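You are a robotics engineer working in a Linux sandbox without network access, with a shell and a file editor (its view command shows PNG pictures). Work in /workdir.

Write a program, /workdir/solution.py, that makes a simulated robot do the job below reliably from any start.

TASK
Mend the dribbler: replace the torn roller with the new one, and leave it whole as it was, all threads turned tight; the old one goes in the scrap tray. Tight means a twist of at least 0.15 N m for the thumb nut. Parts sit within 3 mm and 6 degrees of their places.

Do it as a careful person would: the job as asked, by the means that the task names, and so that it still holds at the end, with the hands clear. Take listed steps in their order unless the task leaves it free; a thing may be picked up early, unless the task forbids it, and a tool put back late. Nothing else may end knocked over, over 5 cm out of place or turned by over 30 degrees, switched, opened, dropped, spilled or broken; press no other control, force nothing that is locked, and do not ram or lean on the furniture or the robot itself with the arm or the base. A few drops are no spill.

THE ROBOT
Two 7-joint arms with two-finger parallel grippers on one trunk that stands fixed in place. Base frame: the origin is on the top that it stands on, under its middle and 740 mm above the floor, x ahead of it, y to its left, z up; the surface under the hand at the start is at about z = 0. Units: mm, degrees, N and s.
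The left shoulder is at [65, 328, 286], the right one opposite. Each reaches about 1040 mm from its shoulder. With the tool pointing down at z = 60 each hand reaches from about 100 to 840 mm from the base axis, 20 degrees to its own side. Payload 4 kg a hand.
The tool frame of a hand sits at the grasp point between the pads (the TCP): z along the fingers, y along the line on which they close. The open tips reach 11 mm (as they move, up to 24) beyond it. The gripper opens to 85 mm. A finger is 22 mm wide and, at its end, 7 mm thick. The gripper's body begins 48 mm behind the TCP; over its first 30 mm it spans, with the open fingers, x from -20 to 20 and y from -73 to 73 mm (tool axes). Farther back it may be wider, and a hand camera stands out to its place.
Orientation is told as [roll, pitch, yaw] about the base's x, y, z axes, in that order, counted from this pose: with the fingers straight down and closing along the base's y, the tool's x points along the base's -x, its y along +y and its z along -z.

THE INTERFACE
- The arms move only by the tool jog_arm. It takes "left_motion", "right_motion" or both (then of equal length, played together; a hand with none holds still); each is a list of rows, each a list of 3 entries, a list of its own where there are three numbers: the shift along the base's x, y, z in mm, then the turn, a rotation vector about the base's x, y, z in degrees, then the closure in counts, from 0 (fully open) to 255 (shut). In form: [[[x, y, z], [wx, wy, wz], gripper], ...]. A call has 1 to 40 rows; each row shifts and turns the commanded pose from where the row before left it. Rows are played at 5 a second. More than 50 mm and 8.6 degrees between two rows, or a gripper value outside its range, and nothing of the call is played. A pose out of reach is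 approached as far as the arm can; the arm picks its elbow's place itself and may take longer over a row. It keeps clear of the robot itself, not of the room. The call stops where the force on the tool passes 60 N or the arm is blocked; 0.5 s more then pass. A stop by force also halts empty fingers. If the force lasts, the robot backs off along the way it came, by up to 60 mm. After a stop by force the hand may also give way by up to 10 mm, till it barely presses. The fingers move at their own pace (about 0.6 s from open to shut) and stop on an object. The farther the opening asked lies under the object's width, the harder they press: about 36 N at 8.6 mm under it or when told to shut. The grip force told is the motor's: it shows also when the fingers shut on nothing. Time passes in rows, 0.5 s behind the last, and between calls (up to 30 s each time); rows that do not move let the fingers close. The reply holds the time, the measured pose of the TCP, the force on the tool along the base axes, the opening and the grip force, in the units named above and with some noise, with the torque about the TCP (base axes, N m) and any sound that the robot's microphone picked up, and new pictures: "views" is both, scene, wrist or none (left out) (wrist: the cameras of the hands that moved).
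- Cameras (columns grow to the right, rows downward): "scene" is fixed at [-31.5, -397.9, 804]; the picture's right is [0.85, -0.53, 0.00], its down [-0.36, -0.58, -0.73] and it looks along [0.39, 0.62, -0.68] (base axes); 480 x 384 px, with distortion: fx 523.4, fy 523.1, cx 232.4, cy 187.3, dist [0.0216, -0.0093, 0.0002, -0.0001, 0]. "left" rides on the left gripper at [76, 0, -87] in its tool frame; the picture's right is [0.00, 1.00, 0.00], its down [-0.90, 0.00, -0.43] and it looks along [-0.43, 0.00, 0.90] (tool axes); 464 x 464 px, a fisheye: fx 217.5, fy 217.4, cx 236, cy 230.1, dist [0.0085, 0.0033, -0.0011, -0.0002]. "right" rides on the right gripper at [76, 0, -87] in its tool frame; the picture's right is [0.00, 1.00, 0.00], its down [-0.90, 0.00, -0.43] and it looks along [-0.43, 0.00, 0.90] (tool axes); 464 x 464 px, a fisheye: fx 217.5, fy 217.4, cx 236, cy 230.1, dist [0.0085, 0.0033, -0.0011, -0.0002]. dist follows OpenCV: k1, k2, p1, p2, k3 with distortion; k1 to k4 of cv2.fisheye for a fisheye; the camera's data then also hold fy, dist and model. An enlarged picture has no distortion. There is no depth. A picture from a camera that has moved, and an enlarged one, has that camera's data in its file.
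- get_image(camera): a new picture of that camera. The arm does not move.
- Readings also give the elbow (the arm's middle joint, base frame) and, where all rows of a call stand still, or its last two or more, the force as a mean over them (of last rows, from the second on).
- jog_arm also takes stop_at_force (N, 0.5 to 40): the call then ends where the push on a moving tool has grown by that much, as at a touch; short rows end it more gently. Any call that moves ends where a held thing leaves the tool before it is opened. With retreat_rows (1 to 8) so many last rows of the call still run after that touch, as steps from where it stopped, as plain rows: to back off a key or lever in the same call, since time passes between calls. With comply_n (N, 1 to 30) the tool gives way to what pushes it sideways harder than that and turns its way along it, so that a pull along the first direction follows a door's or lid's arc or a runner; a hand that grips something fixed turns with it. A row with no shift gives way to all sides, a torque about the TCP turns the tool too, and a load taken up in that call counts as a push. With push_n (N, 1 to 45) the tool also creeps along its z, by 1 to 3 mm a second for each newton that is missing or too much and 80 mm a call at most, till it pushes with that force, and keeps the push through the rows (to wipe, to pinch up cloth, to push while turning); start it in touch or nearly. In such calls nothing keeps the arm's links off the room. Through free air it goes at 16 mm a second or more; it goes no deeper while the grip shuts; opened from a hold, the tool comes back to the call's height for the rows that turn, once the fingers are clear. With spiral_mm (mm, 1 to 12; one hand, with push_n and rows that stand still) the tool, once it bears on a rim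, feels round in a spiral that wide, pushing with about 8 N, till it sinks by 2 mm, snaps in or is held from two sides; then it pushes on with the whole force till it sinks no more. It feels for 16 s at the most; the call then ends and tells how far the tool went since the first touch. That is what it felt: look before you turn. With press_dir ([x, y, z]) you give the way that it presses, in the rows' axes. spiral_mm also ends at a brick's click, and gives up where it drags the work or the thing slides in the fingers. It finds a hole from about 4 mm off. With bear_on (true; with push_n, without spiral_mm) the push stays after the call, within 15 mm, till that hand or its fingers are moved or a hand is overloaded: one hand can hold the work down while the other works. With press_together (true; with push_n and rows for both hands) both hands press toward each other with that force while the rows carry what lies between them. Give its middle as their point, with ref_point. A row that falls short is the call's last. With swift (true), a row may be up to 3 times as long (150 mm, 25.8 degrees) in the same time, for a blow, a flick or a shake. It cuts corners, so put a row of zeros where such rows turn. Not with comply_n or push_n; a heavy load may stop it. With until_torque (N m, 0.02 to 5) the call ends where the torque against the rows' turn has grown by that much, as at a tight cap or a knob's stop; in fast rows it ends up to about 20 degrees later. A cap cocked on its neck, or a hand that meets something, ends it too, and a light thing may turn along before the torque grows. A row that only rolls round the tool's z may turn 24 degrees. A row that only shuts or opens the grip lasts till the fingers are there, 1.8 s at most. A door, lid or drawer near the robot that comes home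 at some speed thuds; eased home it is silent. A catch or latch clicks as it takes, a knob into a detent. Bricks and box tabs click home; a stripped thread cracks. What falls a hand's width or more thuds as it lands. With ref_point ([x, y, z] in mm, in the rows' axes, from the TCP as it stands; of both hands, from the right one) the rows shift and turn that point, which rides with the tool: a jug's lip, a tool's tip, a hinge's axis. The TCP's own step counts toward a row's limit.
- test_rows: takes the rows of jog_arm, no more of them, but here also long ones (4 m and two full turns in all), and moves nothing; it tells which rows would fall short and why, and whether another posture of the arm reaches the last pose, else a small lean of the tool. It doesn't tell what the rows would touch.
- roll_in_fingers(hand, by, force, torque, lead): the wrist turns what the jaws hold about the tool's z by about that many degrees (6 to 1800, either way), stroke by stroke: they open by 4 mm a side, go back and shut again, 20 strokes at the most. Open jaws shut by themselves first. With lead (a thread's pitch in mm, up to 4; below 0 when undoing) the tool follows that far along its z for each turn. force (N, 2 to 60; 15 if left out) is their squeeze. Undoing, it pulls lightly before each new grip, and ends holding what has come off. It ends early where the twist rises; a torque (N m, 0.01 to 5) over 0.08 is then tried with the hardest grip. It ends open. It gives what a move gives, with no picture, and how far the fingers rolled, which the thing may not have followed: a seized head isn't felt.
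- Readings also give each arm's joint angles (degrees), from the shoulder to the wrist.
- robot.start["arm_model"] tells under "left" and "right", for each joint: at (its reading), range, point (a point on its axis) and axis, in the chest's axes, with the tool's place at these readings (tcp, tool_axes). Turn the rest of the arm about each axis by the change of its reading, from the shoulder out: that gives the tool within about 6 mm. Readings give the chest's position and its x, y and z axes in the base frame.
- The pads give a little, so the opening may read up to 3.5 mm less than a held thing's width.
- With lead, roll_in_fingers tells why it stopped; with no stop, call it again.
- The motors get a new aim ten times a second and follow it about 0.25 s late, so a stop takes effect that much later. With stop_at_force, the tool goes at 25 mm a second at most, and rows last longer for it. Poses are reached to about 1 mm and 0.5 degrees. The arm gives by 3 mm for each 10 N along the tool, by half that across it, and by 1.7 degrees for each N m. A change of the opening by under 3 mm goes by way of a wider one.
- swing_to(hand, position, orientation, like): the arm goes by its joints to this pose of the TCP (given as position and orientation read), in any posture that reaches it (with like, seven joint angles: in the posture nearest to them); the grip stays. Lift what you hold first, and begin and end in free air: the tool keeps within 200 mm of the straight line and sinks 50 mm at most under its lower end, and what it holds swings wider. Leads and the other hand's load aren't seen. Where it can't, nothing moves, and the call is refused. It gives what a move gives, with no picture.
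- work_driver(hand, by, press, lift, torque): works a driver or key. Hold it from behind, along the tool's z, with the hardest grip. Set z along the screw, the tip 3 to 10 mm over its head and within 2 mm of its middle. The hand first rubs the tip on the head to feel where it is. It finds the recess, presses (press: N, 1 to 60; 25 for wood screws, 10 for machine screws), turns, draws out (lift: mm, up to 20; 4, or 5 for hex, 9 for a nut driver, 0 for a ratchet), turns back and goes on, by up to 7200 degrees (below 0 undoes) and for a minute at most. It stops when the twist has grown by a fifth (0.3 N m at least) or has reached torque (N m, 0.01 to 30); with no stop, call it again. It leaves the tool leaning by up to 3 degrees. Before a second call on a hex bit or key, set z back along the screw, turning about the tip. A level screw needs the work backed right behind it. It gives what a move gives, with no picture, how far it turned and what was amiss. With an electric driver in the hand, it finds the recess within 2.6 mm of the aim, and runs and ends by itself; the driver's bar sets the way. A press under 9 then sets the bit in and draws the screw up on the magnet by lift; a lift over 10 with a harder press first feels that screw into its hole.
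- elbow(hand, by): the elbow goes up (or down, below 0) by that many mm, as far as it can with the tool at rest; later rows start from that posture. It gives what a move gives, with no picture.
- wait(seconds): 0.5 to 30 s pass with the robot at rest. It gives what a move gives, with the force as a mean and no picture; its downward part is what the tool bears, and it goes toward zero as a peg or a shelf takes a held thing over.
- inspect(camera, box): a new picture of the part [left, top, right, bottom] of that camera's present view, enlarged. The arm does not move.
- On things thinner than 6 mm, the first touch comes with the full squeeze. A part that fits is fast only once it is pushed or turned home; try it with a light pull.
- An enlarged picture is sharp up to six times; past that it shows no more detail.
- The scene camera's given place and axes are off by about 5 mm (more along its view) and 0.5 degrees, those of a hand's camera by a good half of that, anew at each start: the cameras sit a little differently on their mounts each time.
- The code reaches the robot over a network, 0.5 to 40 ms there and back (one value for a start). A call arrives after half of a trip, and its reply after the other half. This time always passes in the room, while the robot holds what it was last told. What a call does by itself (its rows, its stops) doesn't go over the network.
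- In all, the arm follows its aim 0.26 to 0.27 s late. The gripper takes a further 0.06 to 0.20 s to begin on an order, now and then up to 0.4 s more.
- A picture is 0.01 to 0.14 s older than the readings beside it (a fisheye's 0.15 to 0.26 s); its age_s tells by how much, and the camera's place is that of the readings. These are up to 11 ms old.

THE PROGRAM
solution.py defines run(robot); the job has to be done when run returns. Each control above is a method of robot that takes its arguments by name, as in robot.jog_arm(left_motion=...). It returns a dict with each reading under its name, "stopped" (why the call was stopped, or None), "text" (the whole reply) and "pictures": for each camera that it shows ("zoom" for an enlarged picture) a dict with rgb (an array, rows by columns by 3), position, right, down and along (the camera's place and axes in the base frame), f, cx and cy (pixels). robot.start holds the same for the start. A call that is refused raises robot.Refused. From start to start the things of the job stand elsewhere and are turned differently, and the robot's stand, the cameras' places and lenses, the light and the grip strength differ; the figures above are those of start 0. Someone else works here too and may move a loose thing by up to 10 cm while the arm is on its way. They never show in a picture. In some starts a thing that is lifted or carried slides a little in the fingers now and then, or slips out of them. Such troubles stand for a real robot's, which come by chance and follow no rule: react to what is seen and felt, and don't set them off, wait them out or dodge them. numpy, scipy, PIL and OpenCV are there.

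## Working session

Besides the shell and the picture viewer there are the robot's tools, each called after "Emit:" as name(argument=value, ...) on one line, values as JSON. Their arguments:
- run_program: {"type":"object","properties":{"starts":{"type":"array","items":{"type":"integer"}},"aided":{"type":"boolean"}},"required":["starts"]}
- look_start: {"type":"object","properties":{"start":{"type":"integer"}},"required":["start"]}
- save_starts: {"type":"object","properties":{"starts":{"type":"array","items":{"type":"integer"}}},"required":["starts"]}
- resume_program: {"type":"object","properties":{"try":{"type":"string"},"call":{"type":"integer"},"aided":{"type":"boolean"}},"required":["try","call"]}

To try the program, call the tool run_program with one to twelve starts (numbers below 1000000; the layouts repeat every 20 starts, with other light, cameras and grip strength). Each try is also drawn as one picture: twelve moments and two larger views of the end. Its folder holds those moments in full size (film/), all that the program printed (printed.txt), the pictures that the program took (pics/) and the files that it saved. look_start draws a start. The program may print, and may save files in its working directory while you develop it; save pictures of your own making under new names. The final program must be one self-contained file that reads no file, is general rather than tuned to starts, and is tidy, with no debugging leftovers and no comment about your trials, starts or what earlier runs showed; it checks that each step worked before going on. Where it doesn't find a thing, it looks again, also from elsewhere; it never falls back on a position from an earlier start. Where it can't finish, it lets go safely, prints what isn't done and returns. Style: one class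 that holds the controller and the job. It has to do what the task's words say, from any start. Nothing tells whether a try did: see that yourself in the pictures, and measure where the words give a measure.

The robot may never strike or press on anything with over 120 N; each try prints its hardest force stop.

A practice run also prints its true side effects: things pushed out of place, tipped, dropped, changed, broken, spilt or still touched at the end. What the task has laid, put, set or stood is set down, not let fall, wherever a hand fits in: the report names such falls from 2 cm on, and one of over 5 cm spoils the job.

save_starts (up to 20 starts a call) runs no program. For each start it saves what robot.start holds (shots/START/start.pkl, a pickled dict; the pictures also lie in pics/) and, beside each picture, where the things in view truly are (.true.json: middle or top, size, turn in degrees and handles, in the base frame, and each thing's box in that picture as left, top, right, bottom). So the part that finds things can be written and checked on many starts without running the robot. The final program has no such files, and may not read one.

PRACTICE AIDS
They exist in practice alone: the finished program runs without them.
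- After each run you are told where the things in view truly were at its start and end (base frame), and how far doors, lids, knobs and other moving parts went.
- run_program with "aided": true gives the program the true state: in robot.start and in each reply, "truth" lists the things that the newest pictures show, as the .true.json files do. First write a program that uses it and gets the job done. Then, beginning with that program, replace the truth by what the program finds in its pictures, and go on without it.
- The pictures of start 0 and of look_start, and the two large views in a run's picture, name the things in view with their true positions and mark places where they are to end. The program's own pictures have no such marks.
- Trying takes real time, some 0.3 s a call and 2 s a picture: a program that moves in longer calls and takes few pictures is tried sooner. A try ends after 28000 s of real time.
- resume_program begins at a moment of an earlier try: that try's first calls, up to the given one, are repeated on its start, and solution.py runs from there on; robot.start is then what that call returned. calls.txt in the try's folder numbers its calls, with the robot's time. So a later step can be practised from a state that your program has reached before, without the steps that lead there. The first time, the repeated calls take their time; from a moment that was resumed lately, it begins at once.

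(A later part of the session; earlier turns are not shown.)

```bash
cd /workdir && sed -n 420,780p main.py
```

```text
    def __init__(self, robot):
        self.robot = robot
        self.reply = robot.start
        self.hand = 'right'
        self.aim = self.opening = self.mount = self.tint = None
        self.load = self.held = None            # the part in the hand, and its pose in the tool frame
        self.dribbler = self.tray = self.leaflet = self.view = None
        self.clutter = np.full(GRID.shape[:2], 32.)
        self.nuts_on = []

    # ------------------------------------------------------------ readings and motion

    def reading(self, name):
        return self.reply[f'{self.hand}_{name}']

    def tool(self):
        axes = Rotation.from_euler('xyz', self.reading('orientation'), degrees=True).as_matrix()
        return frame(self.reading('position'), axes) @ DOWN

    def use(self, hand):
        """Makes this hand, still as it was at the start, the one that moves and looks."""
        picture = self.robot.start['pictures'][hand]
        self.hand, self.opening = hand, WIDE
        self.aim = self.tool()
        self.mount = inv(self.aim) @ given_pose(picture)
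        self.tint = table_tint(picture)

    def shoulder(self, hand=None):
        joint = self.robot.start['arm_model'][hand or self.hand]['point'][1]
        return level(*(np.array(self.robot.start['chest position']) + joint))

    def wrist(self):
        """The angle of the last joint, counted anticlockwise from above."""
        sense = np.sign(self.robot.start['arm_model'][self.hand]['axis'][6][2])
        return sense * self.reading('joint angles')[6]

    def wrist_at(self, goal, spin):
        """Where the last joint will be at the goal if the tool turns by `spin` on its way."""
        now, then = (pose[:2, 3] - self.shoulder()[:2, 3] for pose in (self.aim, goal))
        return self.wrist() + spin - wrap(np.degrees(np.arctan2(*then[::-1]) - np.arctan2(*now[::-1])))

    def row(self, shift=STILL, spin=STILL):
        counts = int(np.clip(round((WIDE - self.opening) * 3), 0, 255))
        return [[float(v) for v in shift], [float(v) for v in spin], counts]

    def rows_to(self, goal, step=35., spin=None):
        """Rows straight from the aim to the goal, by the shorter turn unless `spin` is given."""
        yaw = [heading(pose @ DOWN) for pose in (self.aim, goal)]
        lean = [turn_vector((level(yaw=-y) @ pose @ DOWN)[:3, :3]) for y, pose in zip(yaw, (self.aim, goal))]
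        spin = wrap(yaw[1] - yaw[0]) if spin is None else spin
        shift = goal[:3, 3] - self.aim[:3, 3]
        count = int(max(1, np.ceil(norm(shift) / step), np.ceil(np.hypot(spin, norm(lean[1] - lean[0])) / 8)))
        axes = [turn(UP * (yaw[0] + spin * t)) @ turn(lean[0] + (lean[1] - lean[0]) * t)
                for t in np.linspace(0, 1, count + 1)]
        return [self.row(shift / count, turn_vector(b @ a.T)) for a, b in zip(axes, axes[1:])]

    def rolling(self, angle):
        count = int(np.ceil(abs(angle) / 23.5))
        return [self.row(spin=-self.aim[:3, 2] * angle / count) for _ in range(count)]

    def play(self, rows, **options):
        """Plays the rows and keeps track of the commanded pose. Tells whether they were stopped."""
        for first in range(0, len(rows), 40):
            batch = rows[first:first + 40]
            self.reply = self.robot.jog_arm(**{f'{self.hand}_motion': batch}, **options)
            if self.reply['stopped'] or 'push_n' in options:
                self.aim = self.tool()
                self.check_load()
                return bool(self.reply['stopped'])
            for shift, spin, _ in batch:
                self.aim = nudged(self.aim, np.r_[shift, spin])
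        self.check_load()
        return False

    def check_load(self):
        if self.load and self.reading('gripper_width') < self.load.width - 6:
            lost, self.load = self.load, None
            raise LookupError(f'the {lost.name} slipped out of the fingers')

    def move(self, goal, step=35., spin=None):
        """Moves through free air. The aim is drawn a little towards the pose that is read."""
        stopped = self.play(self.rows_to(goal, step, spin) + [self.row()])
        tool = self.tool()
        miss = np.r_[tool[:3, 3] - goal[:3, 3], turn_vector(tool[:3, :3] @ goal[:3, :3].T)]
        if stopped or norm(miss[:3]) > 8 or norm(miss[3:]) > 4:
            self.aim = tool
            raise LookupError(f'the hand did not get to {goal[:3, 3].round()}: {self.reply["stopped"]}')
        self.aim = nudged(self.aim, miss * .2)

    def feel_to(self, goal, step=1.5, force=3.):
        """Moves gently towards the goal. Tells whether something was touched on the way."""
        return self.play(self.rows_to(goal, step), stop_at_force=force)

    def set_fingers(self, opening):
        self.opening = opening
        if opening > SHUT:
            self.load = None
        self.play([self.row()])

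    def travel(self, goal, spread=None):
        """Goes to the goal over whatever stands between, turning the way that the wrist has room for.

        The goal is raised if it is lower than is safe; `spread` is the opening to arrive with.
        """
        start, way = self.aim[:2, 3], goal[:2, 3] - self.aim[:2, 3]
        share = np.clip((GRID[..., :2] - start) @ way / max(way @ way, 1e-6), 0, 1)
        distance = norm(GRID[..., :2] - start - share[..., None] * way, axis=-1)
        heights = self.heights()
        safe = max(heights[distance < 75].max() + 48, heights[distance < 110].max() - 40)
        if self.aim[2, 3] < safe - 1:
            self.move(level(z=safe - self.aim[2, 3]) @ self.aim, 20)
        if spread is not None:
            self.opening = spread
        spin = wrap(heading(goal @ DOWN) - heading(self.aim @ DOWN))
        wrist = self.wrist_at(goal, spin)
        if abs(wrist) > 180:
            spin -= 360 * np.sign(wrist)
        self.move(level(z=max(safe - goal[2, 3], 0)) @ goal, 30 if self.load else 45, spin)

    def easy_pose(self, place):
        """An upright tool pose at this place that leaves the last joint where it is, or less far out."""
        wrist = self.wrist_at(frame(place), 0)
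        return level(*place, heading(self.aim @ DOWN) + np.clip(wrist, -140, 140) - wrist) @ DOWN

    def strain(self, goal):
        """A cost that grows as the goal takes the last joint towards its stops."""
        wrist = wrap(self.wrist_at(goal, heading(goal @ DOWN) - heading(self.aim @ DOWN)))
        return max(abs(wrist) - 130, 0) / 25 + abs(wrist - self.wrist()) / 400

    # ------------------------------------------------------------ looking

    def look(self):
        picture = self.robot.get_image(camera=self.hand)['pictures'][self.hand]
        return camera(picture, self.tool() @ self.mount, self.tint)

    def look_close(self, points):
        """An enlarged picture of these points, with the fingers masked."""
        tool = self.tool()
        whole = camera(self.robot.start['pictures'][self.hand], tool @ self.mount, self.tint)
        px = project(whole, points)
        half = np.clip(np.ptp(px, axis=0).max() / 2 + 14, 45, 150)
        middle = np.clip((px.min(0) + px.max(0)) / 2, half, whole.rgb.shape[0] - half)
        area = [int(v) for v in (*(middle - half), *(middle + half))]
        cam = camera(self.robot.inspect(camera=self.hand, box=area)['pictures']['zoom'], whole.pose, self.tint)
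        cam.hidden = np.zeros(cam.rgb.shape[:2], np.uint8)
        for side in (-1, 1):
            finger = finger_points(self.reading('gripper_width') - 1, side, 45)
            fill_hull(cam.hidden, project(cam, apply(tool, finger)))
        return cam

    def survey(self, stand):
        """Looks at the table from high over a place in the dribbler's frame, and notes what stands there."""
        x, y, yaw = stand
        self.travel(self.dribbler @ level(x, y, 330, yaw) @ DOWN, None if self.load else WIDE)
        view = self.view = from_above(self.look(), laden=bool(self.load))
        clutter = np.where(view.bare, 0., np.where(wooden(view.c), 12., 32.))
        clutter[shadow(view, apply(self.dribbler, np.vstack([PLATE, box(-25, 25, -58, 58, 0, 72)])))] = 0
        self.clutter[view.seen] = ndimage.median_filter(clutter, 3)[view.seen]
        if not self.load and (yaw == 0 or self.leaflet is None):
            self.leaflet = spot_leaflet(view, self.dribbler) or self.leaflet
        return view

    def search(self, spot, what):
        """Surveys the table from one place after another till spot(view) gives something."""
        for stand in ((40, -50, 0), (40, -190, 0), (-30, -50, 180), (-50, 60, 0), (0, -120, -90)):
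            found = spot(self.survey(stand))
            if found is not None:
                return found
        raise LookupError(f'the {what} is not to be seen')

    def heights(self):
        """How high things stand on each cell of the table."""
        heights = self.clutter.copy()
        for block in BODY:
            covered = footprint(apply(self.dribbler, block))
            heights[covered] = np.maximum(heights[covered], block[:, 2].max())
        if self.leaflet:
            x, y, _ = np.moveaxis(apply(inv(self.leaflet.pose), GRID), -1, 0)
            under = (x > -3) & (x < LEAFLET_DEPTH) & (y > self.leaflet.span[0]) & (y < self.leaflet.span[1])
            heights[under] = np.minimum((x[under] + 3) * LEAFLET_SLOPE, 268)
        return heights

    def spot_part(self, view, item, near):
        """Where the view shows such a part lying loose; of several, the one nearest to `near`."""
        c = view.c
        if item is NEW_ROLLER:
            found = [p @ level(-np.mean(RUBBER)) for p in patches(view, orange(c) > .5, 10, (48, 85), (9, 28))]
        elif item is TORN_ROLLER:
            grey = ndimage.binary_opening(pale(c) & ~view.bare, iterations=2)
            found = [p for p in patches(view, grey, 10, (52, 105), (11, 28)) if gap(p, self.dribbler) > 60]
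        elif item is BRIDGE:
            found = [p @ level(z=-9, yaw=90) for p in patches(view, blue(c) > .6, 9, (88, 135), (36, 68))]
        else:
            found = [p @ level(z=-9) for p in patches(view, ~view.bare, 9, (19, 38), (17, 33))]
        return min(found, key=lambda pose: gap(pose, near), default=None)

    def measure(self, item, guess):
        """The exact pose of a part that lies near the guess, or None if it is not there."""
        cam = self.look_close(apply(guess, item.bounds))
        if item is NEW_ROLLER:
            pose, _ = fit_pose(cam, guess, RUBBER_OUTLINE, [8, 8, 5, 5, 5, 8])
            if not gear_ahead(cam, pose):
                pose = pose @ ROLLER_REVERSED
            pose, quality = fit_pose(cam, pose, RUBBER_OUTLINE, [8, 8, 5, 5, 5, 8], reaches=(12, 6, 3))
            if pose[2, 3] < 12:
                flat = level(*pose[:2, 3], 9, heading(pose))
                pose, quality = fit_pose(cam, flat, RUBBER_OUTLINE, [8, 8, .01, .01, .01, 8], reaches=(6, 3))
            pose = unrolled(pose, UP)
        elif item is BRIDGE:
            pose, quality = fit_pose(cam, guess, BRIDGE_OUTLINE, [8, 8, .1, .1, .1, 8])
            if not holes_ahead(cam, pose, 12):
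                pose = pose @ level(yaw=180)
        elif item is NUT:
            pose, quality = fit_pose(cam, guess, NUT_OUTLINE, [8, 8, .01, .01, .01, .01])
        else:
            pose, quality = guess, 1.
        return pose if quality > .4 else None

    def measure_load(self):
        """Finds anew how the part lies in the fingers."""
        tool = self.tool()
        outline, spread = {NUT.name: (BORE_OUTLINE, [4, .3, .01, .01, .01, .01]),
                           BRIDGE.name: (BRIDGE_OUTLINE, [4, .5, 2, .1, 3, .5]),
                           NEW_ROLLER.name: (RUBBER_OUTLINE, [5, .5, 1, .1, 3, .3])}[self.load.name]
        cam = self.look_close(apply(tool @ self.held, self.load.bounds))
        pose, quality = fit_pose(cam, tool @ self.held, outline, spread, tool[:3, :3], (32, 16, 8, 4, 3))
        if quality < .35:
            raise LookupError(f'the {self.load.name} does not lie as it should in the fingers')
        self.held = inv(tool) @ pose

    # ------------------------------------------------------------ taking and putting down

    def plan_grasp(self, item, pose, margins):
        """The tool pose and opening that take the part most squarely with room for the hand."""
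        if item is NUT:
            options = [(0, level(z=item.hold, yaw=yaw)) for yaw in range(0, 360, 30)]
        elif item is BRIDGE:
            options = [(yaw / 180, level(z=item.hold, yaw=yaw)) for yaw in (0, 180)]
        else:
            options = [(abs(shift) / 5 + 2 * (abs(shift) > 9) + abs(lean) / 6 + rise + yaw / 360,
                        frame((shift, 0, 0), turn([lean, 0, 0])) @ level(z=item.hold + rise, yaw=yaw))
                       for shift in (0, 7, -7, 15, -15, 23, -23) for lean in (0, 8, -8, 16, -16, 26, -26)
                       for rise in (0, 2.5) for yaw in (0, 180)]
        plans = []
        for narrower in (0, 6):
            hand = hand_points(item.opening - narrower)
            for cost, grip in options:
                grasp = pose @ grip @ DOWN
                points = apply(grasp, hand)
                where = cells(points)
                crowding = next((penalty for penalty, heights in margins
                                 if (points[:, 2] > heights[where] + .8).all()), None)
                if crowding is not None:
                    plans.append((cost + crowding + narrower / 4 + self.strain(grasp), grasp, item.opening - narrower))
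        if not plans:
            raise LookupError(f'there is no room for the fingers round the {item.name}')
        return min(plans, key=lambda plan: plan[0])[1:]

    def margins(self, item, pose):
        """The heights round a part, widened by a large, a middling and a small margin."""
        self.clutter[shadow(self.view, apply(pose, item.bounds))] = 0
        heights = self.heights().astype(np.float32)
        return [(penalty, cv2.dilate(heights, cv2.getStructuringElement(cv2.MORPH_ELLIPSE, (size, size))))
                for penalty, size in ((0, 7), (1, 5), (3, 3), (9, 1))]

    def take(self, item, pose, grasp):
        """Comes down round a part from over it and shuts the fingers on it."""
        if self.feel_to(grasp, 5, 4) and norm(self.aim[:3, 3] - grasp[:3, 3]) > 3:
            self.move(self.aim @ level(z=-30))
            raise LookupError(f'something is in the way of the fingers at the {item.name}')
        self.set_fingers(SHUT)
        if not -5 < self.reading('gripper_width') - item.width < 2.5:
            self.set_fingers(item.opening)
            self.move(self.aim @ level(z=-30))
            raise LookupError(f'the fingers did not close on the {item.name}')
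        self.load, self.held = item, inv(self.tool()) @ pose
        self.held[1, 3] = 0
        if item in (NEW_ROLLER, TORN_ROLLER):
            self.held = unrolled(self.held, -UP)

    def fetch(self, item):
        """Finds a loose part and picks it up, with a last look just before the hand comes down."""
        near = self.aim
        pose = self.search(lambda view: self.spot_part(view, item, near), item.name)
        margins = self.margins(item, pose)
        grasp, opening = self.plan_grasp(item, pose, margins)
        for _ in range(3):
            hover = grasp @ level(z=-70)
            self.travel(hover, opening)
            pose = self.measure(item, pose)
            if pose is None:
                break
            grasp, opening = self.plan_grasp(item, pose, margins)
            if gap(grasp @ level(z=-70), hover) < 20 and norm(turn_vector((inv(hover) @ grasp)[:3, :3])) < 25:
                self.opening = opening
                self.move(grasp @ level(z=-45))
                self.take(item, pose, grasp)
                self.move(level(z=25) @ self.aim, 10)
                return
        raise LookupError(f'the {item.name} is no longer where it was')

    def free_spot(self, room):
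        """The nearest place with this much bare table round it, away from the robot's own body."""
        clear = ndimage.distance_transform_edt(ndimage.binary_closing(self.view.bare)) * CELL
        bases = np.min([norm(GRID[..., :2] - pose[:2, 3], axis=-1)
                        for pose in (level(), self.shoulder('left'), self.shoulder('right'))], axis=0)
        cost = norm(GRID[..., :2] - self.aim[:2, 3], axis=-1) + 12 * np.maximum(room - clear, 0)
        cost[(bases < 225) | (clear < .75 * room)] = np.inf
        if not np.isfinite(cost.min()):
            raise LookupError('there is no free place on the table')
        return GRID[np.unravel_index(cost.argmin(), cost.shape)]

    def lay(self, goal, ground):
        """Lays the load down with the tool at the goal, if the picture shows the right ground there."""
        item = self.load
        self.travel(level(z=60) @ goal)
        cam = self.look()
        spots = apply(goal @ DOWN, np.vstack([ring(r, 0) for r in (.3, .5)]) * item.room)
        spots[:, 2] = goal[2, 3] - item.hold - item.rest
        held = apply(self.tool() @ self.held, item.bounds * 1.15)
        cam.hidden = fill_hull(np.zeros(cam.rgb.shape[:2], np.uint8), project(cam, held))
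        px = project(cam, spots)
        shown = visible(cam, px[None])[0] & (px[:, 1] < cam.centre[1] + 12)
        if shown.any() and ground(colours(cam, spots[shown])).mean() < .75:
            self.view = None
            raise LookupError(f'the place for the {item.name} is no longer as it was')
        self.move(level(z=22) @ goal, 20)
        if not self.feel_to(level(z=-10) @ goal, 2.5) or self.aim[2, 3] > goal[2, 3] + 18:
            self.view = None
            raise LookupError(f'the {item.name} did not come to rest where it should')
        self.clutter[footprint(apply(self.aim @ self.held, item.bounds))] = 32
        self.set_fingers(item.opening)
        self.move(level(z=45) @ self.aim, 15)

    def park(self):
        """Lays the load on the bare table."""
        if self.view is None:
            self.survey((40, -50, 0))
        tool = self.easy_pose(self.free_spot(self.load.room))
        lying = level(*tool[:2, 3], self.load.rest, heading(tool @ self.held))
        self.lay(level(z=(lying @ inv(self.held))[2, 3]) @ tool, lambda c: 1 - not_table(c))

    def persist(self, step, *arguments):
        """Does a step, and begins it anew if a part turns out not to be where it should."""
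        for _ in range(7):
            try:
                return step(*arguments)
            except LookupError as trouble:
                print(f'Trying again: {trouble}.')
        raise RuntimeError('the step failed every time')

    # ------------------------------------------------------------ getting ready

    def get_ready(self):
        views = []
        for hand in ('left', 'right'):
            self.use(hand)
            views.append(from_above(camera(self.robot.start['pictures'][hand], self.aim @ self.mount, self.tint)))
        sightings = [pose for pose in map(spot_dribbler, views) if pose is not None]
        self.dribbler = sightings[-1] if sightings else self.seek_dribbler()
```

```bash
cd /workdir && sed -n 780,1046p main.py; cat dev.py
```

```text
        self.dribbler = sightings[-1] if sightings else self.seek_dribbler()
        worker, idle = ('right', 'left') if gap(self.dribbler, self.shoulder('right')) < 620 else ('left', 'right')
        self.use(idle)
        self.stand_aside(views[0].bare | views[1].bare)
        self.use(worker)
        self.persist(self.calibrate)

    def seek_dribbler(self):
        raise RuntimeError('the dribbler is not to be seen')

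    def stand_aside(self, bare):
        """Takes the idle hand high and away from the work, but keeps it well over the table."""
        over_table = footprint(np.vstack([GRID[bare], apply(self.shoulder(), ring(130, 0))]))
        inside = ndimage.distance_transform_edt(over_table) * CELL
        reach = norm(GRID[..., :2] - self.shoulder()[:2, 3], axis=-1)
        away = norm(GRID[..., :2] - self.dribbler[:2, 3], axis=-1)
        score = np.minimum(inside, 160) * 2 + np.minimum(away, 360) - reach / 10
        score[(reach < 215) | (reach > 450) | (GRID[..., 0] < 230)] = -np.inf
        place = GRID[np.unravel_index(score.argmax(), score.shape)] + 400 * UP
        self.move(level(z=400 - self.aim[2, 3]) @ self.aim)
        self.move(self.easy_pose(place), 25)

    def calibrate(self):
        """Finds the dribbler's exact pose and the camera's on the hand from views all round."""
        self.dribbler = self.search(spot_dribbler, 'dribbler')
        cams = []
        for yaw, x, y, z in ((0, 40, -50, 175), (0, 30, 45, 125), (-90, 30, -45, 150),
                             (180, 30, 45, 130), (180, 40, -50, 175), (90, 30, 45, 150)):
            self.travel(self.dribbler @ level(yaw=yaw) @ level(x, y, z) @ DOWN)
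            cams.append(self.look_close(apply(self.dribbler, np.vstack([PLATE, *STUDS]))))

        def scene(x):
            pose, slip = self.dribbler @ level(x[0], x[1], 0, x[2]), nudged(np.eye(4), x[3:])
            moved = [SimpleNamespace(**{**vars(cam), 'pose': cam.pose @ slip}) for cam in cams]
            return [(cam, *item) for cam in moved
                    for item in ((pose, PLATE_OUTLINE), (pose @ BRIDGE_SEAT, BRIDGE_OUTLINE))]

        x, quality = fit(scene, [8, 8, 5, 3, 3, 3, .5, .5, .5])
        if quality < .5:
            raise LookupError('the dribbler does not look as it should')
        self.dribbler = self.dribbler @ level(x[0], x[1], 0, x[2])
        self.mount = self.mount @ nudged(np.eye(4), x[3:])

    # ------------------------------------------------------------ the thumb nuts

    def regrip(self, seat, rise, wrist):
        """Lets go of a nut on its stud, rolls the wrist to this angle and takes the nut again."""
        self.load, self.opening = None, 31
        over = level(*seat[:2, 3], seat[2, 3] + rise + NUT.hold, heading(self.aim @ DOWN)) @ DOWN
        rows = [self.row()] * 3 + self.rows_to(level(z=7) @ over) + self.rolling(wrist - self.wrist())
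        if self.play(rows + [self.row(-7 * UP)]):
            raise RuntimeError('the fingers met something at a thumb nut')
        self.set_fingers(SHUT)
        if not -5 < self.reading('gripper_width') - NUT.width < 2.5:
            self.set_fingers(31)
            raise LookupError('the thumb nut is not on its stud')

    def comes_off(self):
        """Pulls lightly at the nut in the fingers, and tells whether it follows."""
        before = self.tool()[2, 3]
        self.play([self.row(5 * UP)] + [self.row()] * 3)
        pull = -self.reading('mean force')[2]
        return self.tool()[2, 3] - before > 3 and pull < 3

    def unscrew(self, seat):
        self.travel(self.easy_pose(seat[:3, 3] + 65 * UP), 31)
        if self.feel_to(level(*seat[:2, 3], seat[2, 3] + NUT.hold, heading(self.aim @ DOWN)) @ DOWN, 5, 4):
            self.move(level(z=30) @ self.aim)
            raise LookupError('something is in the way of the fingers at a thumb nut')
        for stroke in range(16):
            rise = min(stroke * PITCH * WRIST_SWING / 180, THREAD_RISE)
            self.regrip(seat, rise, -WRIST_SWING)
            self.play(self.rolling(2 * WRIST_SWING) + [self.row(.6 * UP)])
            if self.comes_off():
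                self.load, self.held = NUT, DOWN @ level(z=-NUT.hold)
                return
            self.play([self.row(-5 * UP)])
        raise RuntimeError('a thumb nut does not come off')

    def put_nut_on(self, seat):
        """Drops a nut over the stud, down to where the thread begins."""
        self.hold(NUT)
        start = level(z=THREAD_RISE) @ seat
        self.travel(self.easy_pose(start[:3, 3] + (NUT.hold + 25) * UP))
        self.measure_load()
        offset = self.aim[:3, :3] @ self.held[:3, 3]
        goal = frame(start[:3, 3] - offset, self.aim[:3, :3])
        self.move(level(z=13) @ goal, 15)
        self.feel_to(level(z=-4) @ goal)
        if self.aim[2, 3] > goal[2, 3] + 4.5:
            self.play([self.row()] * 5, push_n=8, spiral_mm=4)
        if not -3.5 < self.aim[2, 3] - goal[2, 3] < 4.5:
            self.move(level(z=25) @ goal, 10)
            self.park()
            raise LookupError('the thumb nut did not go over the stud')

    def twist(self):
        return self.reading('moment')[2]

    def bears_twist(self, seat):
        """Turns the nut on in small steps, and tells whether it stands firm against the full twist."""
        self.regrip(seat, 0, 60)
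        twists = [0.]
        for _ in range(26):
            self.play(self.rolling(-3) + [self.row()])
            twists.append(self.twist())
            if np.mean(twists[-2:]) > TIGHT:
                return True
        return np.convolve(twists, np.ones(3) / 3).max() > .19

    def screw_on(self, seat):
        self.put_nut_on(seat)
        strokes = 0                             # those made since the thread took the nut
        for _ in range(16):
            rise = max(THREAD_RISE - strokes * PITCH * WRIST_SWING / 180, 0)
            self.regrip(seat, rise, WRIST_SWING)
            press = self.row(-(.7 if strokes else 2) * UP)
            if self.play([press] + self.rolling(-2 * WRIST_SWING), until_torque=.15) and self.bears_twist(seat):
                break
            if strokes or not self.comes_off():
                strokes += 1
            if strokes <= 1 and self.aim[2, 3] > seat[2, 3] + rise + NUT.hold + 1:
                self.play([self.row(-4 * UP)])
        else:
            raise RuntimeError('a thumb nut does not get tight')
        self.set_fingers(31)
        self.move(level(z=45) @ self.aim, 15)

    # ------------------------------------------------------------ the bridge and the rollers

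    def hold(self, item):
        if self.load is not item:
            self.fetch(item)

    def clear_away(self, item):
        self.hold(item)
        self.park()

    def lift_out(self, item, seat):
        """Takes a part where it sits in the dribbler."""
        pose = self.dribbler @ seat
        grasp = min((pose @ level(z=item.hold, yaw=yaw) @ DOWN for yaw in (0, 180)), key=self.strain)
        self.travel(level(z=45) @ grasp, item.opening)
        self.take(item, pose, grasp)

    def draw_up(self, height):
        if self.feel_to(level(z=height) @ self.aim, 4, 15):
            raise RuntimeError(f'the {self.load.name} is stuck')

    def remove_nut(self, seat):
        self.survey((40, -50, 0))
        self.persist(self.unscrew, self.dribbler @ seat)
        self.draw_up(15)
        self.persist(self.clear_away, NUT)

    def remove_bridge(self):
        self.survey((40, -50, 0))
        self.persist(self.lift_out, BRIDGE, BRIDGE_SEAT)
        self.draw_up(30)
        self.persist(self.clear_away, BRIDGE)

    def find_tray(self):
        self.tray = self.search(
            lambda view: next(iter(patches(view, red(view.c) > .5, 25, (140, 190), (82, 128))), None), 'scrap tray')

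    def lay_in_tray(self):
        self.hold(TORN_ROLLER)
        if self.view is None:
            self.find_tray()
        lying = [level(*self.tray[:2, 3], 13, heading(self.tray) + yaw) for yaw in (0, 180)]
        self.lay(min((pose @ inv(self.held) for pose in lying), key=self.strain), red)

    def scrap_torn_roller(self):
        self.persist(self.find_tray)
        self.persist(self.lift_out, TORN_ROLLER, ROLLER_SEAT)
        self.draw_up(20)
        self.persist(self.lay_in_tray)

    def bring_over(self, seat, height):
        """Carries the load to this height over its seat, and gives the tool pose that seats it."""
        self.travel(level(z=height + 15) @ seat @ inv(self.held))
        self.measure_load()
        goal = seat @ inv(self.held)
        if norm(turn_vector((level(yaw=-heading(goal @ DOWN)) @ goal @ DOWN)[:3, :3])) > 8:
            self.park()
            raise LookupError('the part has turned in the fingers')
        self.move(level(z=height) @ goal, 15)
        return goal

    def check_seated(self, item, seat):
        self.set_fingers(item.opening)
        self.move(level(z=55) @ self.aim, 15)
        pose = self.measure(item, seat)
        error = None if pose is None else inv(seat) @ pose
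        if error is None or norm(error[:3, 3]) > 2.8 or norm(turn_vector(error[:3, :3])) > 3:
            raise LookupError(f'the {item.name} does not sit right')

    def seat_new_roller(self):
        self.hold(NEW_ROLLER)
        if abs(self.held[0, 3]) > 10:
            self.park()
            self.fetch(NEW_ROLLER)
        seat = self.dribbler @ ROLLER_SEAT
        goal = self.bring_over(seat, 15)
        self.feel_to(level(z=-2.5) @ goal)
        for swing in (1.5, 3):
            if self.aim[2, 3] < goal[2, 3] + 3:
                break
            along = seat[:3, 0] * swing / 8
            self.play([self.row()] * 3 + [self.row(along)] * 8 + [self.row(-along)] * 16 + [self.row(along)] * 8, push_n=3)
            self.feel_to(level(z=-2.5) @ goal)
        if self.aim[2, 3] > goal[2, 3] + 3:
            self.move(level(z=25) @ goal, 10)
            self.park()
            raise LookupError('the new roller did not go into its seat')
        self.check_seated(NEW_ROLLER, seat)

    def seat_bridge(self):
        self.hold(BRIDGE)
        seat = self.dribbler @ BRIDGE_SEAT
        goal = self.bring_over(seat, 28)
        self.feel_to(level(z=-3) @ goal, 2, 4)
        if self.aim[2, 3] > goal[2, 3] + 3:
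            self.play([self.row()] * 5, push_n=8, spiral_mm=4)
        if self.aim[2, 3] > goal[2, 3] + 3:
            self.move(level(z=35) @ goal, 10)
            self.park()
            raise LookupError('the bridge did not go over the studs')
        self.check_seated(BRIDGE, seat)

    # ------------------------------------------------------------ the job

    def let_go(self):
        """Lays down what the hand still holds, and takes the hand clear."""
        try:
            if self.load:
                self.persist(self.clear_away, self.load)
            self.set_fingers(max(self.opening, 31))
            self.move(level(z=max(250 - self.aim[2, 3], 0)) @ self.aim)
        except (LookupError, RuntimeError, self.robot.Refused) as trouble:
            print(f'The hand could not be taken clear: {trouble}.')

    def mend(self):
        steps = [
            ('find the dribbler', self.get_ready),
            ('take the first nut off', lambda: self.remove_nut(NUT_SEATS[0])),
            ('take the second nut off', lambda: self.remove_nut(NUT_SEATS[1])),
            ('take the bridge off', self.remove_bridge),
            ('put the torn roller in the scrap tray', self.scrap_torn_roller),
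            ('seat the new roller', lambda: self.persist(self.seat_new_roller)),
            ('put the bridge back', lambda: self.persist(self.seat_bridge)),
            ('screw the first nut tight', lambda: self.persist(self.screw_on, self.dribbler @ NUT_SEATS[0])),
            ('screw the second nut tight', lambda: self.persist(self.screw_on, self.dribbler @ NUT_SEATS[1])),
        ]
        for done, (_, step) in enumerate(steps):
            try:
                step()
            except (LookupError, RuntimeError, self.robot.Refused) as trouble:
                print(f'Stopped: {trouble}. Not done: {"; ".join(name for name, _ in steps[done:])}.')
                break
        else:
            print('The dribbler is mended.')
        self.let_go()


def run(robot):
    DribblerMender(robot).mend()


# ======================= DEV HARNESS =======================
import pickle, time, traceback
np.set_printoptions(precision=2, suppress=True, linewidth=200)
_LOG = open('log.txt', 'w')
_S = SimpleNamespace(n=0, truth=[], m=None, depth=0, pics=[], clock=0)
def log(*a):
    _print(' ' * _S.depth, *a, file=_LOG); _LOG.flush()
_print = print
def print(*a):
    _print(f'[{_S.n} t={_S.clock:.0f}]', *a); log('!!', *a)
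def P(p):
    if isinstance(p, np.ndarray) and p.shape == (4, 4):
        q = p @ DOWN if p[2, 2] < 0 else p
        return f'{p[:3, 3]} {Rotation.from_matrix(q[:3, :3]).as_euler("xyz", degrees=True)}'
    if hasattr(p, 'name'): return p.name
    if isinstance(p, tuple): return ' '.join(map(P, p))
    if isinstance(p, (SimpleNamespace, list)) or callable(p): return '.'
    return str(p)
class Proxy:
    def __init__(s, r): s.r = r; s.start = r.start; s.Refused = r.Refused
    def __getattr__(s, name):
        def f(**k):
            r = getattr(s.r, name)(**k); _S.n += 1; m = _S.m; h = m.hand
            if r.get('truth'): _S.truth = r['truth']
            if h + '_position' in r:
                _S.clock = r['clock']
                rows = k.get(h + '_motion', [])
                o = {a: b for a, b in k.items() if 'motion' not in a}
                log(f'#{_S.n} {r["clock"]:.0f} {len(rows)}r', o or '', r[h + '_position'], r[h + '_orientation'], 'F', r.get(h + '_mean force', r[h + '_contact_force']), 'M', r[h + '_moment'], 'w', r[h + '_gripper_width'], 'j7', r[h + '_joint angles'][6], (r['stopped'] or '')[:110])
                extra = [l for l in r['text'].split('\n') if l and not l.startswith(('left_', 'right_', 'chest', 'clock')) and 'truth' not in l[:10]]
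                extra = [l for l in extra if any(w in l.lower() for w in ('sound', 'thud', 'click', 'crack', 'hear', 'spiral', 'sank', 'short'))]
                if extra: log('   >>', ' | '.join(extra)[:300])
            else:
                log(f'#{_S.n}', name, k)
            return r
        return f
def truth(*names):
    for t in _S.truth:
        if any(n in t['name'] for n in names): log('   TRUTH', t['name'], t.get('centre'), t.get('yaw'), t.get('tilt'))
def _wrap(name, after=None):
    f = getattr(DribblerMender, name)
    def g(self, *a, **k):
        log('>', name, *map(P, a)); _S.depth += 1
        try:
            r = f(self, *a, **k)
            if r is not None and name not in ('survey',): log('=', P(r))
            if after: after(self, r, *a)
            return r
        finally: _S.depth -= 1
    setattr(DribblerMender, name, g)
def _keep(name):
    f = getattr(DribblerMender, name)
    def g(self, *a):
        cam = f(self, *a)
        _S.pics.append((_S.n, {k: v for k, v in vars(cam).items() if k != 'rgb'} | {'hidden': None if cam.hidden is None else np.packbits(cam.hidden)},
                        dict(tool=self.tool(), held=self.held, load=self.load and self.load.name, dribbler=self.dribbler, truth=_S.truth, mount=self.mount)))
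        pickle.dump(_S.pics, open('pics.pkl', 'wb'))
        return cam
    setattr(DribblerMender, name, g)
_keep('look'); _keep('look_close')
_fit = fit
def fit(scene, spread, reaches=(24, 12, 6, 3)):
    x, q = _fit(scene, spread, reaches); log('   fit', x, round(q, 2)); return x, q
for _n in ('stand_aside', 'survey', 'plan_grasp', 'take', 'fetch', 'lay', 'park', 'unscrew', 'put_nut_on', 'bears_twist', 'screw_on', 'lift_out', 'bring_over', 'check_seated', 'seat_new_roller', 'seat_bridge', 'spot_part', 'let_go'):
    if hasattr(DribblerMender, _n): _wrap(_n)
_wrap('calibrate', lambda m, r: (log('dribbler', P(m.dribbler), 'mount', m.mount[:3, 3]), truth('bridge')))
_wrap('measure', lambda m, r, item, *a: truth(item.name))
_wrap('measure_load', lambda m, r: (log('held', P(m.held), 'world', P(m.tool() @ m.held)), truth(m.load.name)))
_wrap('find_tray', lambda m, r: (log('tray', P(m.tray)), truth('tray')))
def run(robot):
    m = _S.m = DribblerMender(Proxy(robot))
    if 'TWEAK' in globals(): TWEAK(m)
    try:
        m.mend()
    except Exception:
        print(traceback.format_exc())
    print('end')
```

```bash
cd /workdir && ls runs | tail -20 && ls runs/011_start0 && cat runs/011_start0/printed.txt && sed -n 225,345p runs/011_start0/log.txt | cut -c1-220
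```

```text
002_start0
003_start0
004_start0
005_start0
006_start0
007_start0
008_start0
008_start10
008_start12
008_start17
008_start19
008_start2
008_start3
008_start6
009_start0
010_start0
011_start0
011_start10
011_start2
011_start3
calls.txt
film
film.png
log.txt
pics
pics.pkl
printed.txt
solution.py
[155 t=345] Trying again: something is in the way of the fingers at the new roller.
[158 t=348] Trying again: there is no room for the fingers round the new roller.
[204 t=424] Trying again: the thumb nut does not lie as it should in the fingers.
[295 t=654] The dribbler is mended.
[297 t=656] end
   > measure new roller [465.92  53.02  10.  ] [ 0.    0.   57.99]
    #162 inspect {'camera': 'right', 'box': [168, 140, 305, 277]}
       fit [ 0.43 -1.43 -0.77  1.02  3.26  0.16] 0.89
       fit [-0.11 -0.19 -0.58  1.74  3.49 -0.06] 0.91
       fit [ 0.2   0.32 -0.   -0.    0.   -0.01] 0.89
    = [466.45  51.73   9.  ] [ 0.    0.   58.18]
       TRUTH new roller [466.0, 52.0, 9.0] 58.0 117
   > plan_grasp new roller [466.45  51.73   9.  ] [ 0.    0.   58.18] .
    = [466.45  51.73  26.  ] [   0.     -0.   -121.82] 32
   #163 356 3r  [466.0, 51.3, 69.7] [0.1, 0.0, -122.1] F [0.3, -0.2, 0.6] M [-0.03, 0.02, -0.02] w 32.5 j7 -13.2 
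   > take new roller [466.45  51.73   9.  ] [ 0.    0.   58.18] [466.45  51.73  26.  ] [   0.     -0.   -121.82]
    #164 358 9r {'stop_at_force': 4} [465.9, 53.5, 26.0] [0.1, 0.0, -122.1] F [-0.7, 0.3, 0.1] M [0.01, 0.0, -0.01] w 32.5 j7 -14.6 
    #165 359 1r  [466.0, 53.5, 26.3] [0.1, 0.0, -121.8] F [0.12, 0.1, 0.09] M [-0.01, 0.01, -0.02] w 17.6 j7 -14.3 
   #166 360 4r  [466.6, 52.2, 50.9] [0.1, 0.0, -121.8] F [-0.7, 0.7, -0.5] M [0.03, -0.01, -0.04] w 17.6 j7 -13.8 
  > bring_over [349.05 100.08  40.  ] [  0.     0.   -89.94] 15
   #167 362 5r  [465.5, 51.8, 116.0] [0.1, 0.0, -121.8] F [-1.0, -0.4, 0.0] M [0.01, 0.02, 0.02] w 17.6 j7 -10.9 
   #168 366 20r  [347.7, 99.3, 114.9] [0.2, 0.1, 90.1] F [-0.1, -0.1, -0.5] M [0.0, 0.01, 0.02] w 17.6 j7 -150.5 
   > measure_load
    #169 inspect {'camera': 'right', 'box': [145, 159, 332, 346]}
       fit [ 0.11  0.26  0.52 -0.   -1.01  0.07] 0.8
    held [-1.16  0.26 17.83] [   0.      1.01 -179.91] world [347.38 100.43  97.07] [ -0.2    0.91 -89.99]
       TRUTH new roller [348.0, 101.0, 98.0] -90.0 118
   #170 368 4r  [347.6, 99.3, 73.1] [0.1, 0.9, 90.2] F [-0.8, -0.6, -0.5] M [0.02, 0.01, 0.0] w 17.6 j7 -151.1 
   = [349.31  99.23  57.84] [ 0.    1.01 90.15]
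  #171 371 12r {'stop_at_force': 3.0} [348.7, 99.6, 57.7] [0.1, 0.8, 90.1] F [0.7, 0.0, 0.2] M [0.09, -0.03, -0.05] w 17.6 j7 -151.0 stopped in row 12 (right hand): the force on the tool changed by as much as was asked; 
  > check_seated new roller [349.05 100.08  40.  ] [  0.     0.   -89.94]
   #172 372 1r  [348.2, 99.5, 57.4] [0.1, 0.8, 90.1] F [-0.18, -0.21, 0.06] M [0.03, 0.01, -0.03] w 32.5 j7 -151.0 
   #173 373 5r  [347.9, 99.2, 113.0] [0.1, 0.8, 90.1] F [0.4, 0.1, -0.2] M [0.0, 0.02, -0.02] w 32.5 j7 -150.2 
   > measure new roller [349.05 100.08  40.  ] [  0.     0.   -89.94]
    #174 inspect {'camera': 'right', 'box': [160, 147, 311, 298]}
       fit [-0.52 -0.13  0.41  0.4  -1.1   0.05] 0.95
       fit [-0.    0.02 -0.05  0.03 -0.71 -0.01] 0.95
    = [348.53  99.98  40.37] [  0.     0.43 -89.89]
       TRUTH new roller [349.0, 101.0, 40.0] -90.0 118
 > seat_bridge
  > fetch bridge
   > survey 40 -50 0
    #175 374 2r  [347.9, 99.4, 115.9] [0.1, 0.8, 90.1] F [-0.7, 0.4, 0.5] M [-0.01, -0.02, 0.01] w 32.5 j7 -150.1 
    #176 382 35r  [399.4, 48.9, 329.9] [0.2, 0.4, -0.1] F [0.4, -0.4, 1.2] M [0.0, -0.02, -0.03] w 85.2 j7 100.7 
    #177 get_image {'camera': 'right'}
   > spot_part . bridge [348.54  99.52 112.76] [ 0.1  0.8 90.1]
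    = [214.44  99.84   0.  ] [  0.   0. 180.]
   > plan_grasp bridge [214.44  99.84   0.  ] [  0.   0. 180.] .
    = [214.44  99.84  35.  ] [  0.   0. 180.] 46
   #178 388 24r  [213.8, 99.4, 116.3] [0.2, 0.2, 179.9] F [-0.7, 1.0, -0.2] M [-0.01, 0.02, 0.0] w 46.3 j7 -88.0 
   > measure bridge [214.44  99.84   0.  ] [  0.   0. 180.]
    #179 inspect {'camera': 'right', 'box': [161, 137, 311, 287]}
       fit [-0.47  1.36  0.42 -0.    0.17  0.12] 1.0
    = [213.98 101.2    0.42] [-0.    0.17  0.12]
       TRUTH bearing bridge [214.0, 101.0, 13.0] -90.0 0
   > plan_grasp bridge [213.98 101.2    0.42] [-0.    0.17  0.12] .
    = [214.08 101.2   35.42] [-0.    0.17  0.12] 46
   #180 393 24r  [212.8, 100.5, 104.8] [0.3, 0.5, -0.1] F [0.0, -0.2, -0.1] M [0.02, 0.0, 0.0] w 46.3 j7 62.2 
   > measure bridge [213.98 101.2    0.42] [-0.    0.17  0.12]
    #181 inspect {'camera': 'right', 'box': [158, 140, 316, 298]}
       fit [ 0.47  0.23  0.3   0.03 -0.05 -0.1 ] 1.0
    = [214.45 101.43   0.73] [0.03 0.12 0.02]
       TRUTH bearing bridge [214.0, 101.0, 13.0] -90.0 0
   > plan_grasp bridge [214.45 101.43   0.73] [0.03 0.12 0.02] .
    = [214.52 101.42  35.73] [0.03 0.12 0.02] 46
   #182 394 2r  [214.6, 101.5, 80.1] [0.0, 0.3, -0.1] F [-0.5, 0.1, -1.0] M [0.01, 0.01, 0.0] w 46.3 j7 60.9 
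   > take bridge [214.45 101.43   0.73] [0.03 0.12 0.02] [214.52 101.42  35.73] [0.03 0.12 0.02]
    #183 396 9r {'stop_at_force': 4} [213.1, 102.4, 35.1] [0.0, 0.3, -0.1] F [-0.5, -0.1, -1.0] M [0.03, -0.02, 0.01] w 46.3 j7 57.7 
    #184 398 1r  [213.5, 103.2, 35.0] [0.0, 0.4, -0.1] F [-0.03, -0.1, 0.04] M [-0.07, -0.04, 0.03] w 29.9 j7 57.8 
   #185 399 4r  [214.0, 101.5, 59.8] [0.0, 0.3, -0.1] F [0.0, 0.0, 0.0] M [-0.02, 0.01, 0.01] w 29.9 j7 59.5 
  > bring_over [360.05 100.09  46.  ] [0.   0.   0.06] 28
   #186 400 4r  [213.8, 102.8, 116.5] [0.0, 0.3, -0.1] F [-0.1, 0.3, -0.6] M [-0.02, -0.02, 0.01] w 29.9 j7 63.1 
   #187 402 6r  [357.8, 99.6, 124.2] [0.0, 0.3, -0.1] F [-0.1, -0.3, -0.1] M [0.01, 0.0, -0.02] w 29.9 j7 84.1 
   > measure_load
    #188 inspect {'camera': 'right', 'box': [126, 147, 350, 371]}
       fit [ 1.16  0.14 -0.51 -0.01 -0.25  0.31] 0.8
    held [-0.03  0.14 33.76] [-0.04 -0.54  0.2 ] world [357.65  99.74  90.45] [ 0.04 -0.24 -0.3 ]
       TRUTH bearing bridge [358.0, 100.0, 102.0] -90.0 0
   #189 403 3r  [359.7, 100.1, 107.8] [0.0, 0.4, -0.1] F [-0.2, -0.1, -0.6] M [0.03, -0.01, 0.01] w 29.9 j7 83.1 
   = [360.34  99.97  79.75] [-0.04  0.54  0.25]
  #190 407 16r {'stop_at_force': 4} [359.5, 100.6, 80.6] [-0.1, 0.4, -0.1] F [0.7, -1.1, -0.1] M [0.08, 0.03, -0.02] w 29.9 j7 82.0 stopped in row 16 (right hand): the force on the tool changed by as much as was asked; t
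  > check_seated bridge [360.05 100.09  46.  ] [0.   0.   0.06]
   #191 408 1r  [359.5, 100.7, 80.5] [0.0, 0.4, 0.4] F [0.14, 0.02, 0.19] M [0.01, 0.02, -0.02] w 45.4 j7 82.4 
   #192 410 5r  [360.1, 100.5, 135.8] [0.0, 0.3, 0.4] F [0.2, 0.5, 0.8] M [0.03, 0.03, 0.01] w 45.4 j7 85.4 
   > measure bridge [360.05 100.09  46.  ] [0.   0.   0.06]
    #193 inspect {'camera': 'right', 'box': [153, 139, 321, 308]}
       fit [0.32 0.79 0.19 0.   0.03 0.4 ] 0.97
    = [360.37 100.88  46.19] [0.01 0.03 0.46]
       TRUTH bearing bridge [360.0, 101.0, 58.0] -90.0 0
 > screw_on [372.1  54.1  55. ] [0.   0.   0.06]
  > put_nut_on [372.1  54.1  55. ] [0.   0.   0.06]
   > fetch thumb nut
    > survey 40 -50 0
     #194 412 6r  [400.2, 49.3, 330.0] [0.0, 0.4, 0.4] F [0.8, -0.3, 0.3] M [0.0, 0.02, 0.02] w 85.3 j7 100.7 
     #195 get_image {'camera': 'right'}
    > spot_part . thumb nut [359.62 100.58 135.64] [-0.08  0.38  0.  ]
     = [372.01 235.87   0.  ] [ 0.  0. 45.]
    > plan_grasp thumb nut [372.01 235.87   0.  ] [ 0.  0. 45.] .
     = [372.01 235.87  27.5 ] [ 0.  0. 15.] 36
    #196 414 8r  [371.2, 236.5, 116.5] [-0.1, 0.2, 15.0] F [-0.4, -0.4, -0.7] M [0.02, -0.01, 0.01] w 35.5 j7 107.8 
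    > measure thumb nut [372.01 235.87   0.  ] [ 0.  0. 45.]
     #197 inspect {'camera': 'right', 'box': [191, 165, 281, 255]}
        fit [ 0.91  1.44  0.   -0.    0.    0.  ] 1.0
     = [372.92 237.31   0.  ] [ 0.  0. 45.]
        TRUTH thumb nut [372.0, 238.0, 7.0] 137.0 0
        TRUTH thumb nut [484.0, 3.0, 7.0] 124.0 0
    > plan_grasp thumb nut [372.92 237.31   0.  ] [ 0.  0. 45.] .
     = [372.92 237.31  27.5 ] [-0.  0. 15.] 36
    #198 415 3r  [371.7, 238.5, 73.1] [0.0, 0.2, 15.0] F [0.1, -0.6, -0.1] M [0.03, 0.01, 0.03] w 35.5 j7 106.7 
    > take thumb nut [372.92 237.31   0.  ] [ 0.  0. 45.] [372.92 237.31  27.5 ] [-0.  0. 15.]
     #199 418 10r {'stop_at_force': 4} [373.3, 236.5, 26.9] [0.0, 0.2, 15.0] F [-0.5, -0.1, -0.5] M [0.02, 0.01, -0.01] w 35.5 j7 105.4 
     #200 419 1r  [373.3, 236.4, 27.1] [0.0, 0.2, 15.0] F [-0.04, -0.2, 0.21] M [-0.01, 0.0, 0.0] w 23.8 j7 105.4 
    #201 420 4r  [372.1, 236.9, 51.8] [0.0, 0.2, 15.0] F [-0.8, -0.5, -0.7] M [0.0, -0.04, 0.01] w 23.8 j7 106.0 
   #202 422 5r  [373.6, 237.3, 116.1] [0.0, 0.2, 15.0] F [0.5, 0.3, -1.1] M [0.02, 0.03, -0.02] w 23.8 j7 108.3 
   #203 424 8r  [373.2, 53.9, 117.5] [0.0, 0.2, 15.0] F [0.2, 0.4, -0.5] M [0.03, -0.01, -0.05] w 23.8 j7 98.5 
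   > measure_load
    #204 inspect {'camera': 'right', 'box': [193, 215, 283, 305]}
       fit [ 0.04  0.4  -0.    0.   -0.    0.  ] 0.34
 !! Trying again: the thumb nut does not lie as it should in the fingers.
 > screw_on [372.1  54.1  55. ] [0.   0.   0.06]
  > put_nut_on [372.1  54.1  55. ] [0.   0.   0.06]
   #205 425 2r  [373.1, 54.0, 117.1] [0.0, 0.2, 15.0] F [0.4, -0.1, 0.1] M [0.0, -0.03, 0.02] w 23.8 j7 98.5 
   > measure_load
    #206 inspect {'camera': 'right', 'box': [193, 215, 283, 305]}
       fit [ 0.04  0.41 -0.    0.   -0.    0.  ] 0.36
    held [ 0.08  0.41 27.1 ] [  0.1   -0.17 -30.  ] world [372.83  54.35  90.  ] [-0.  0. 45.]
```

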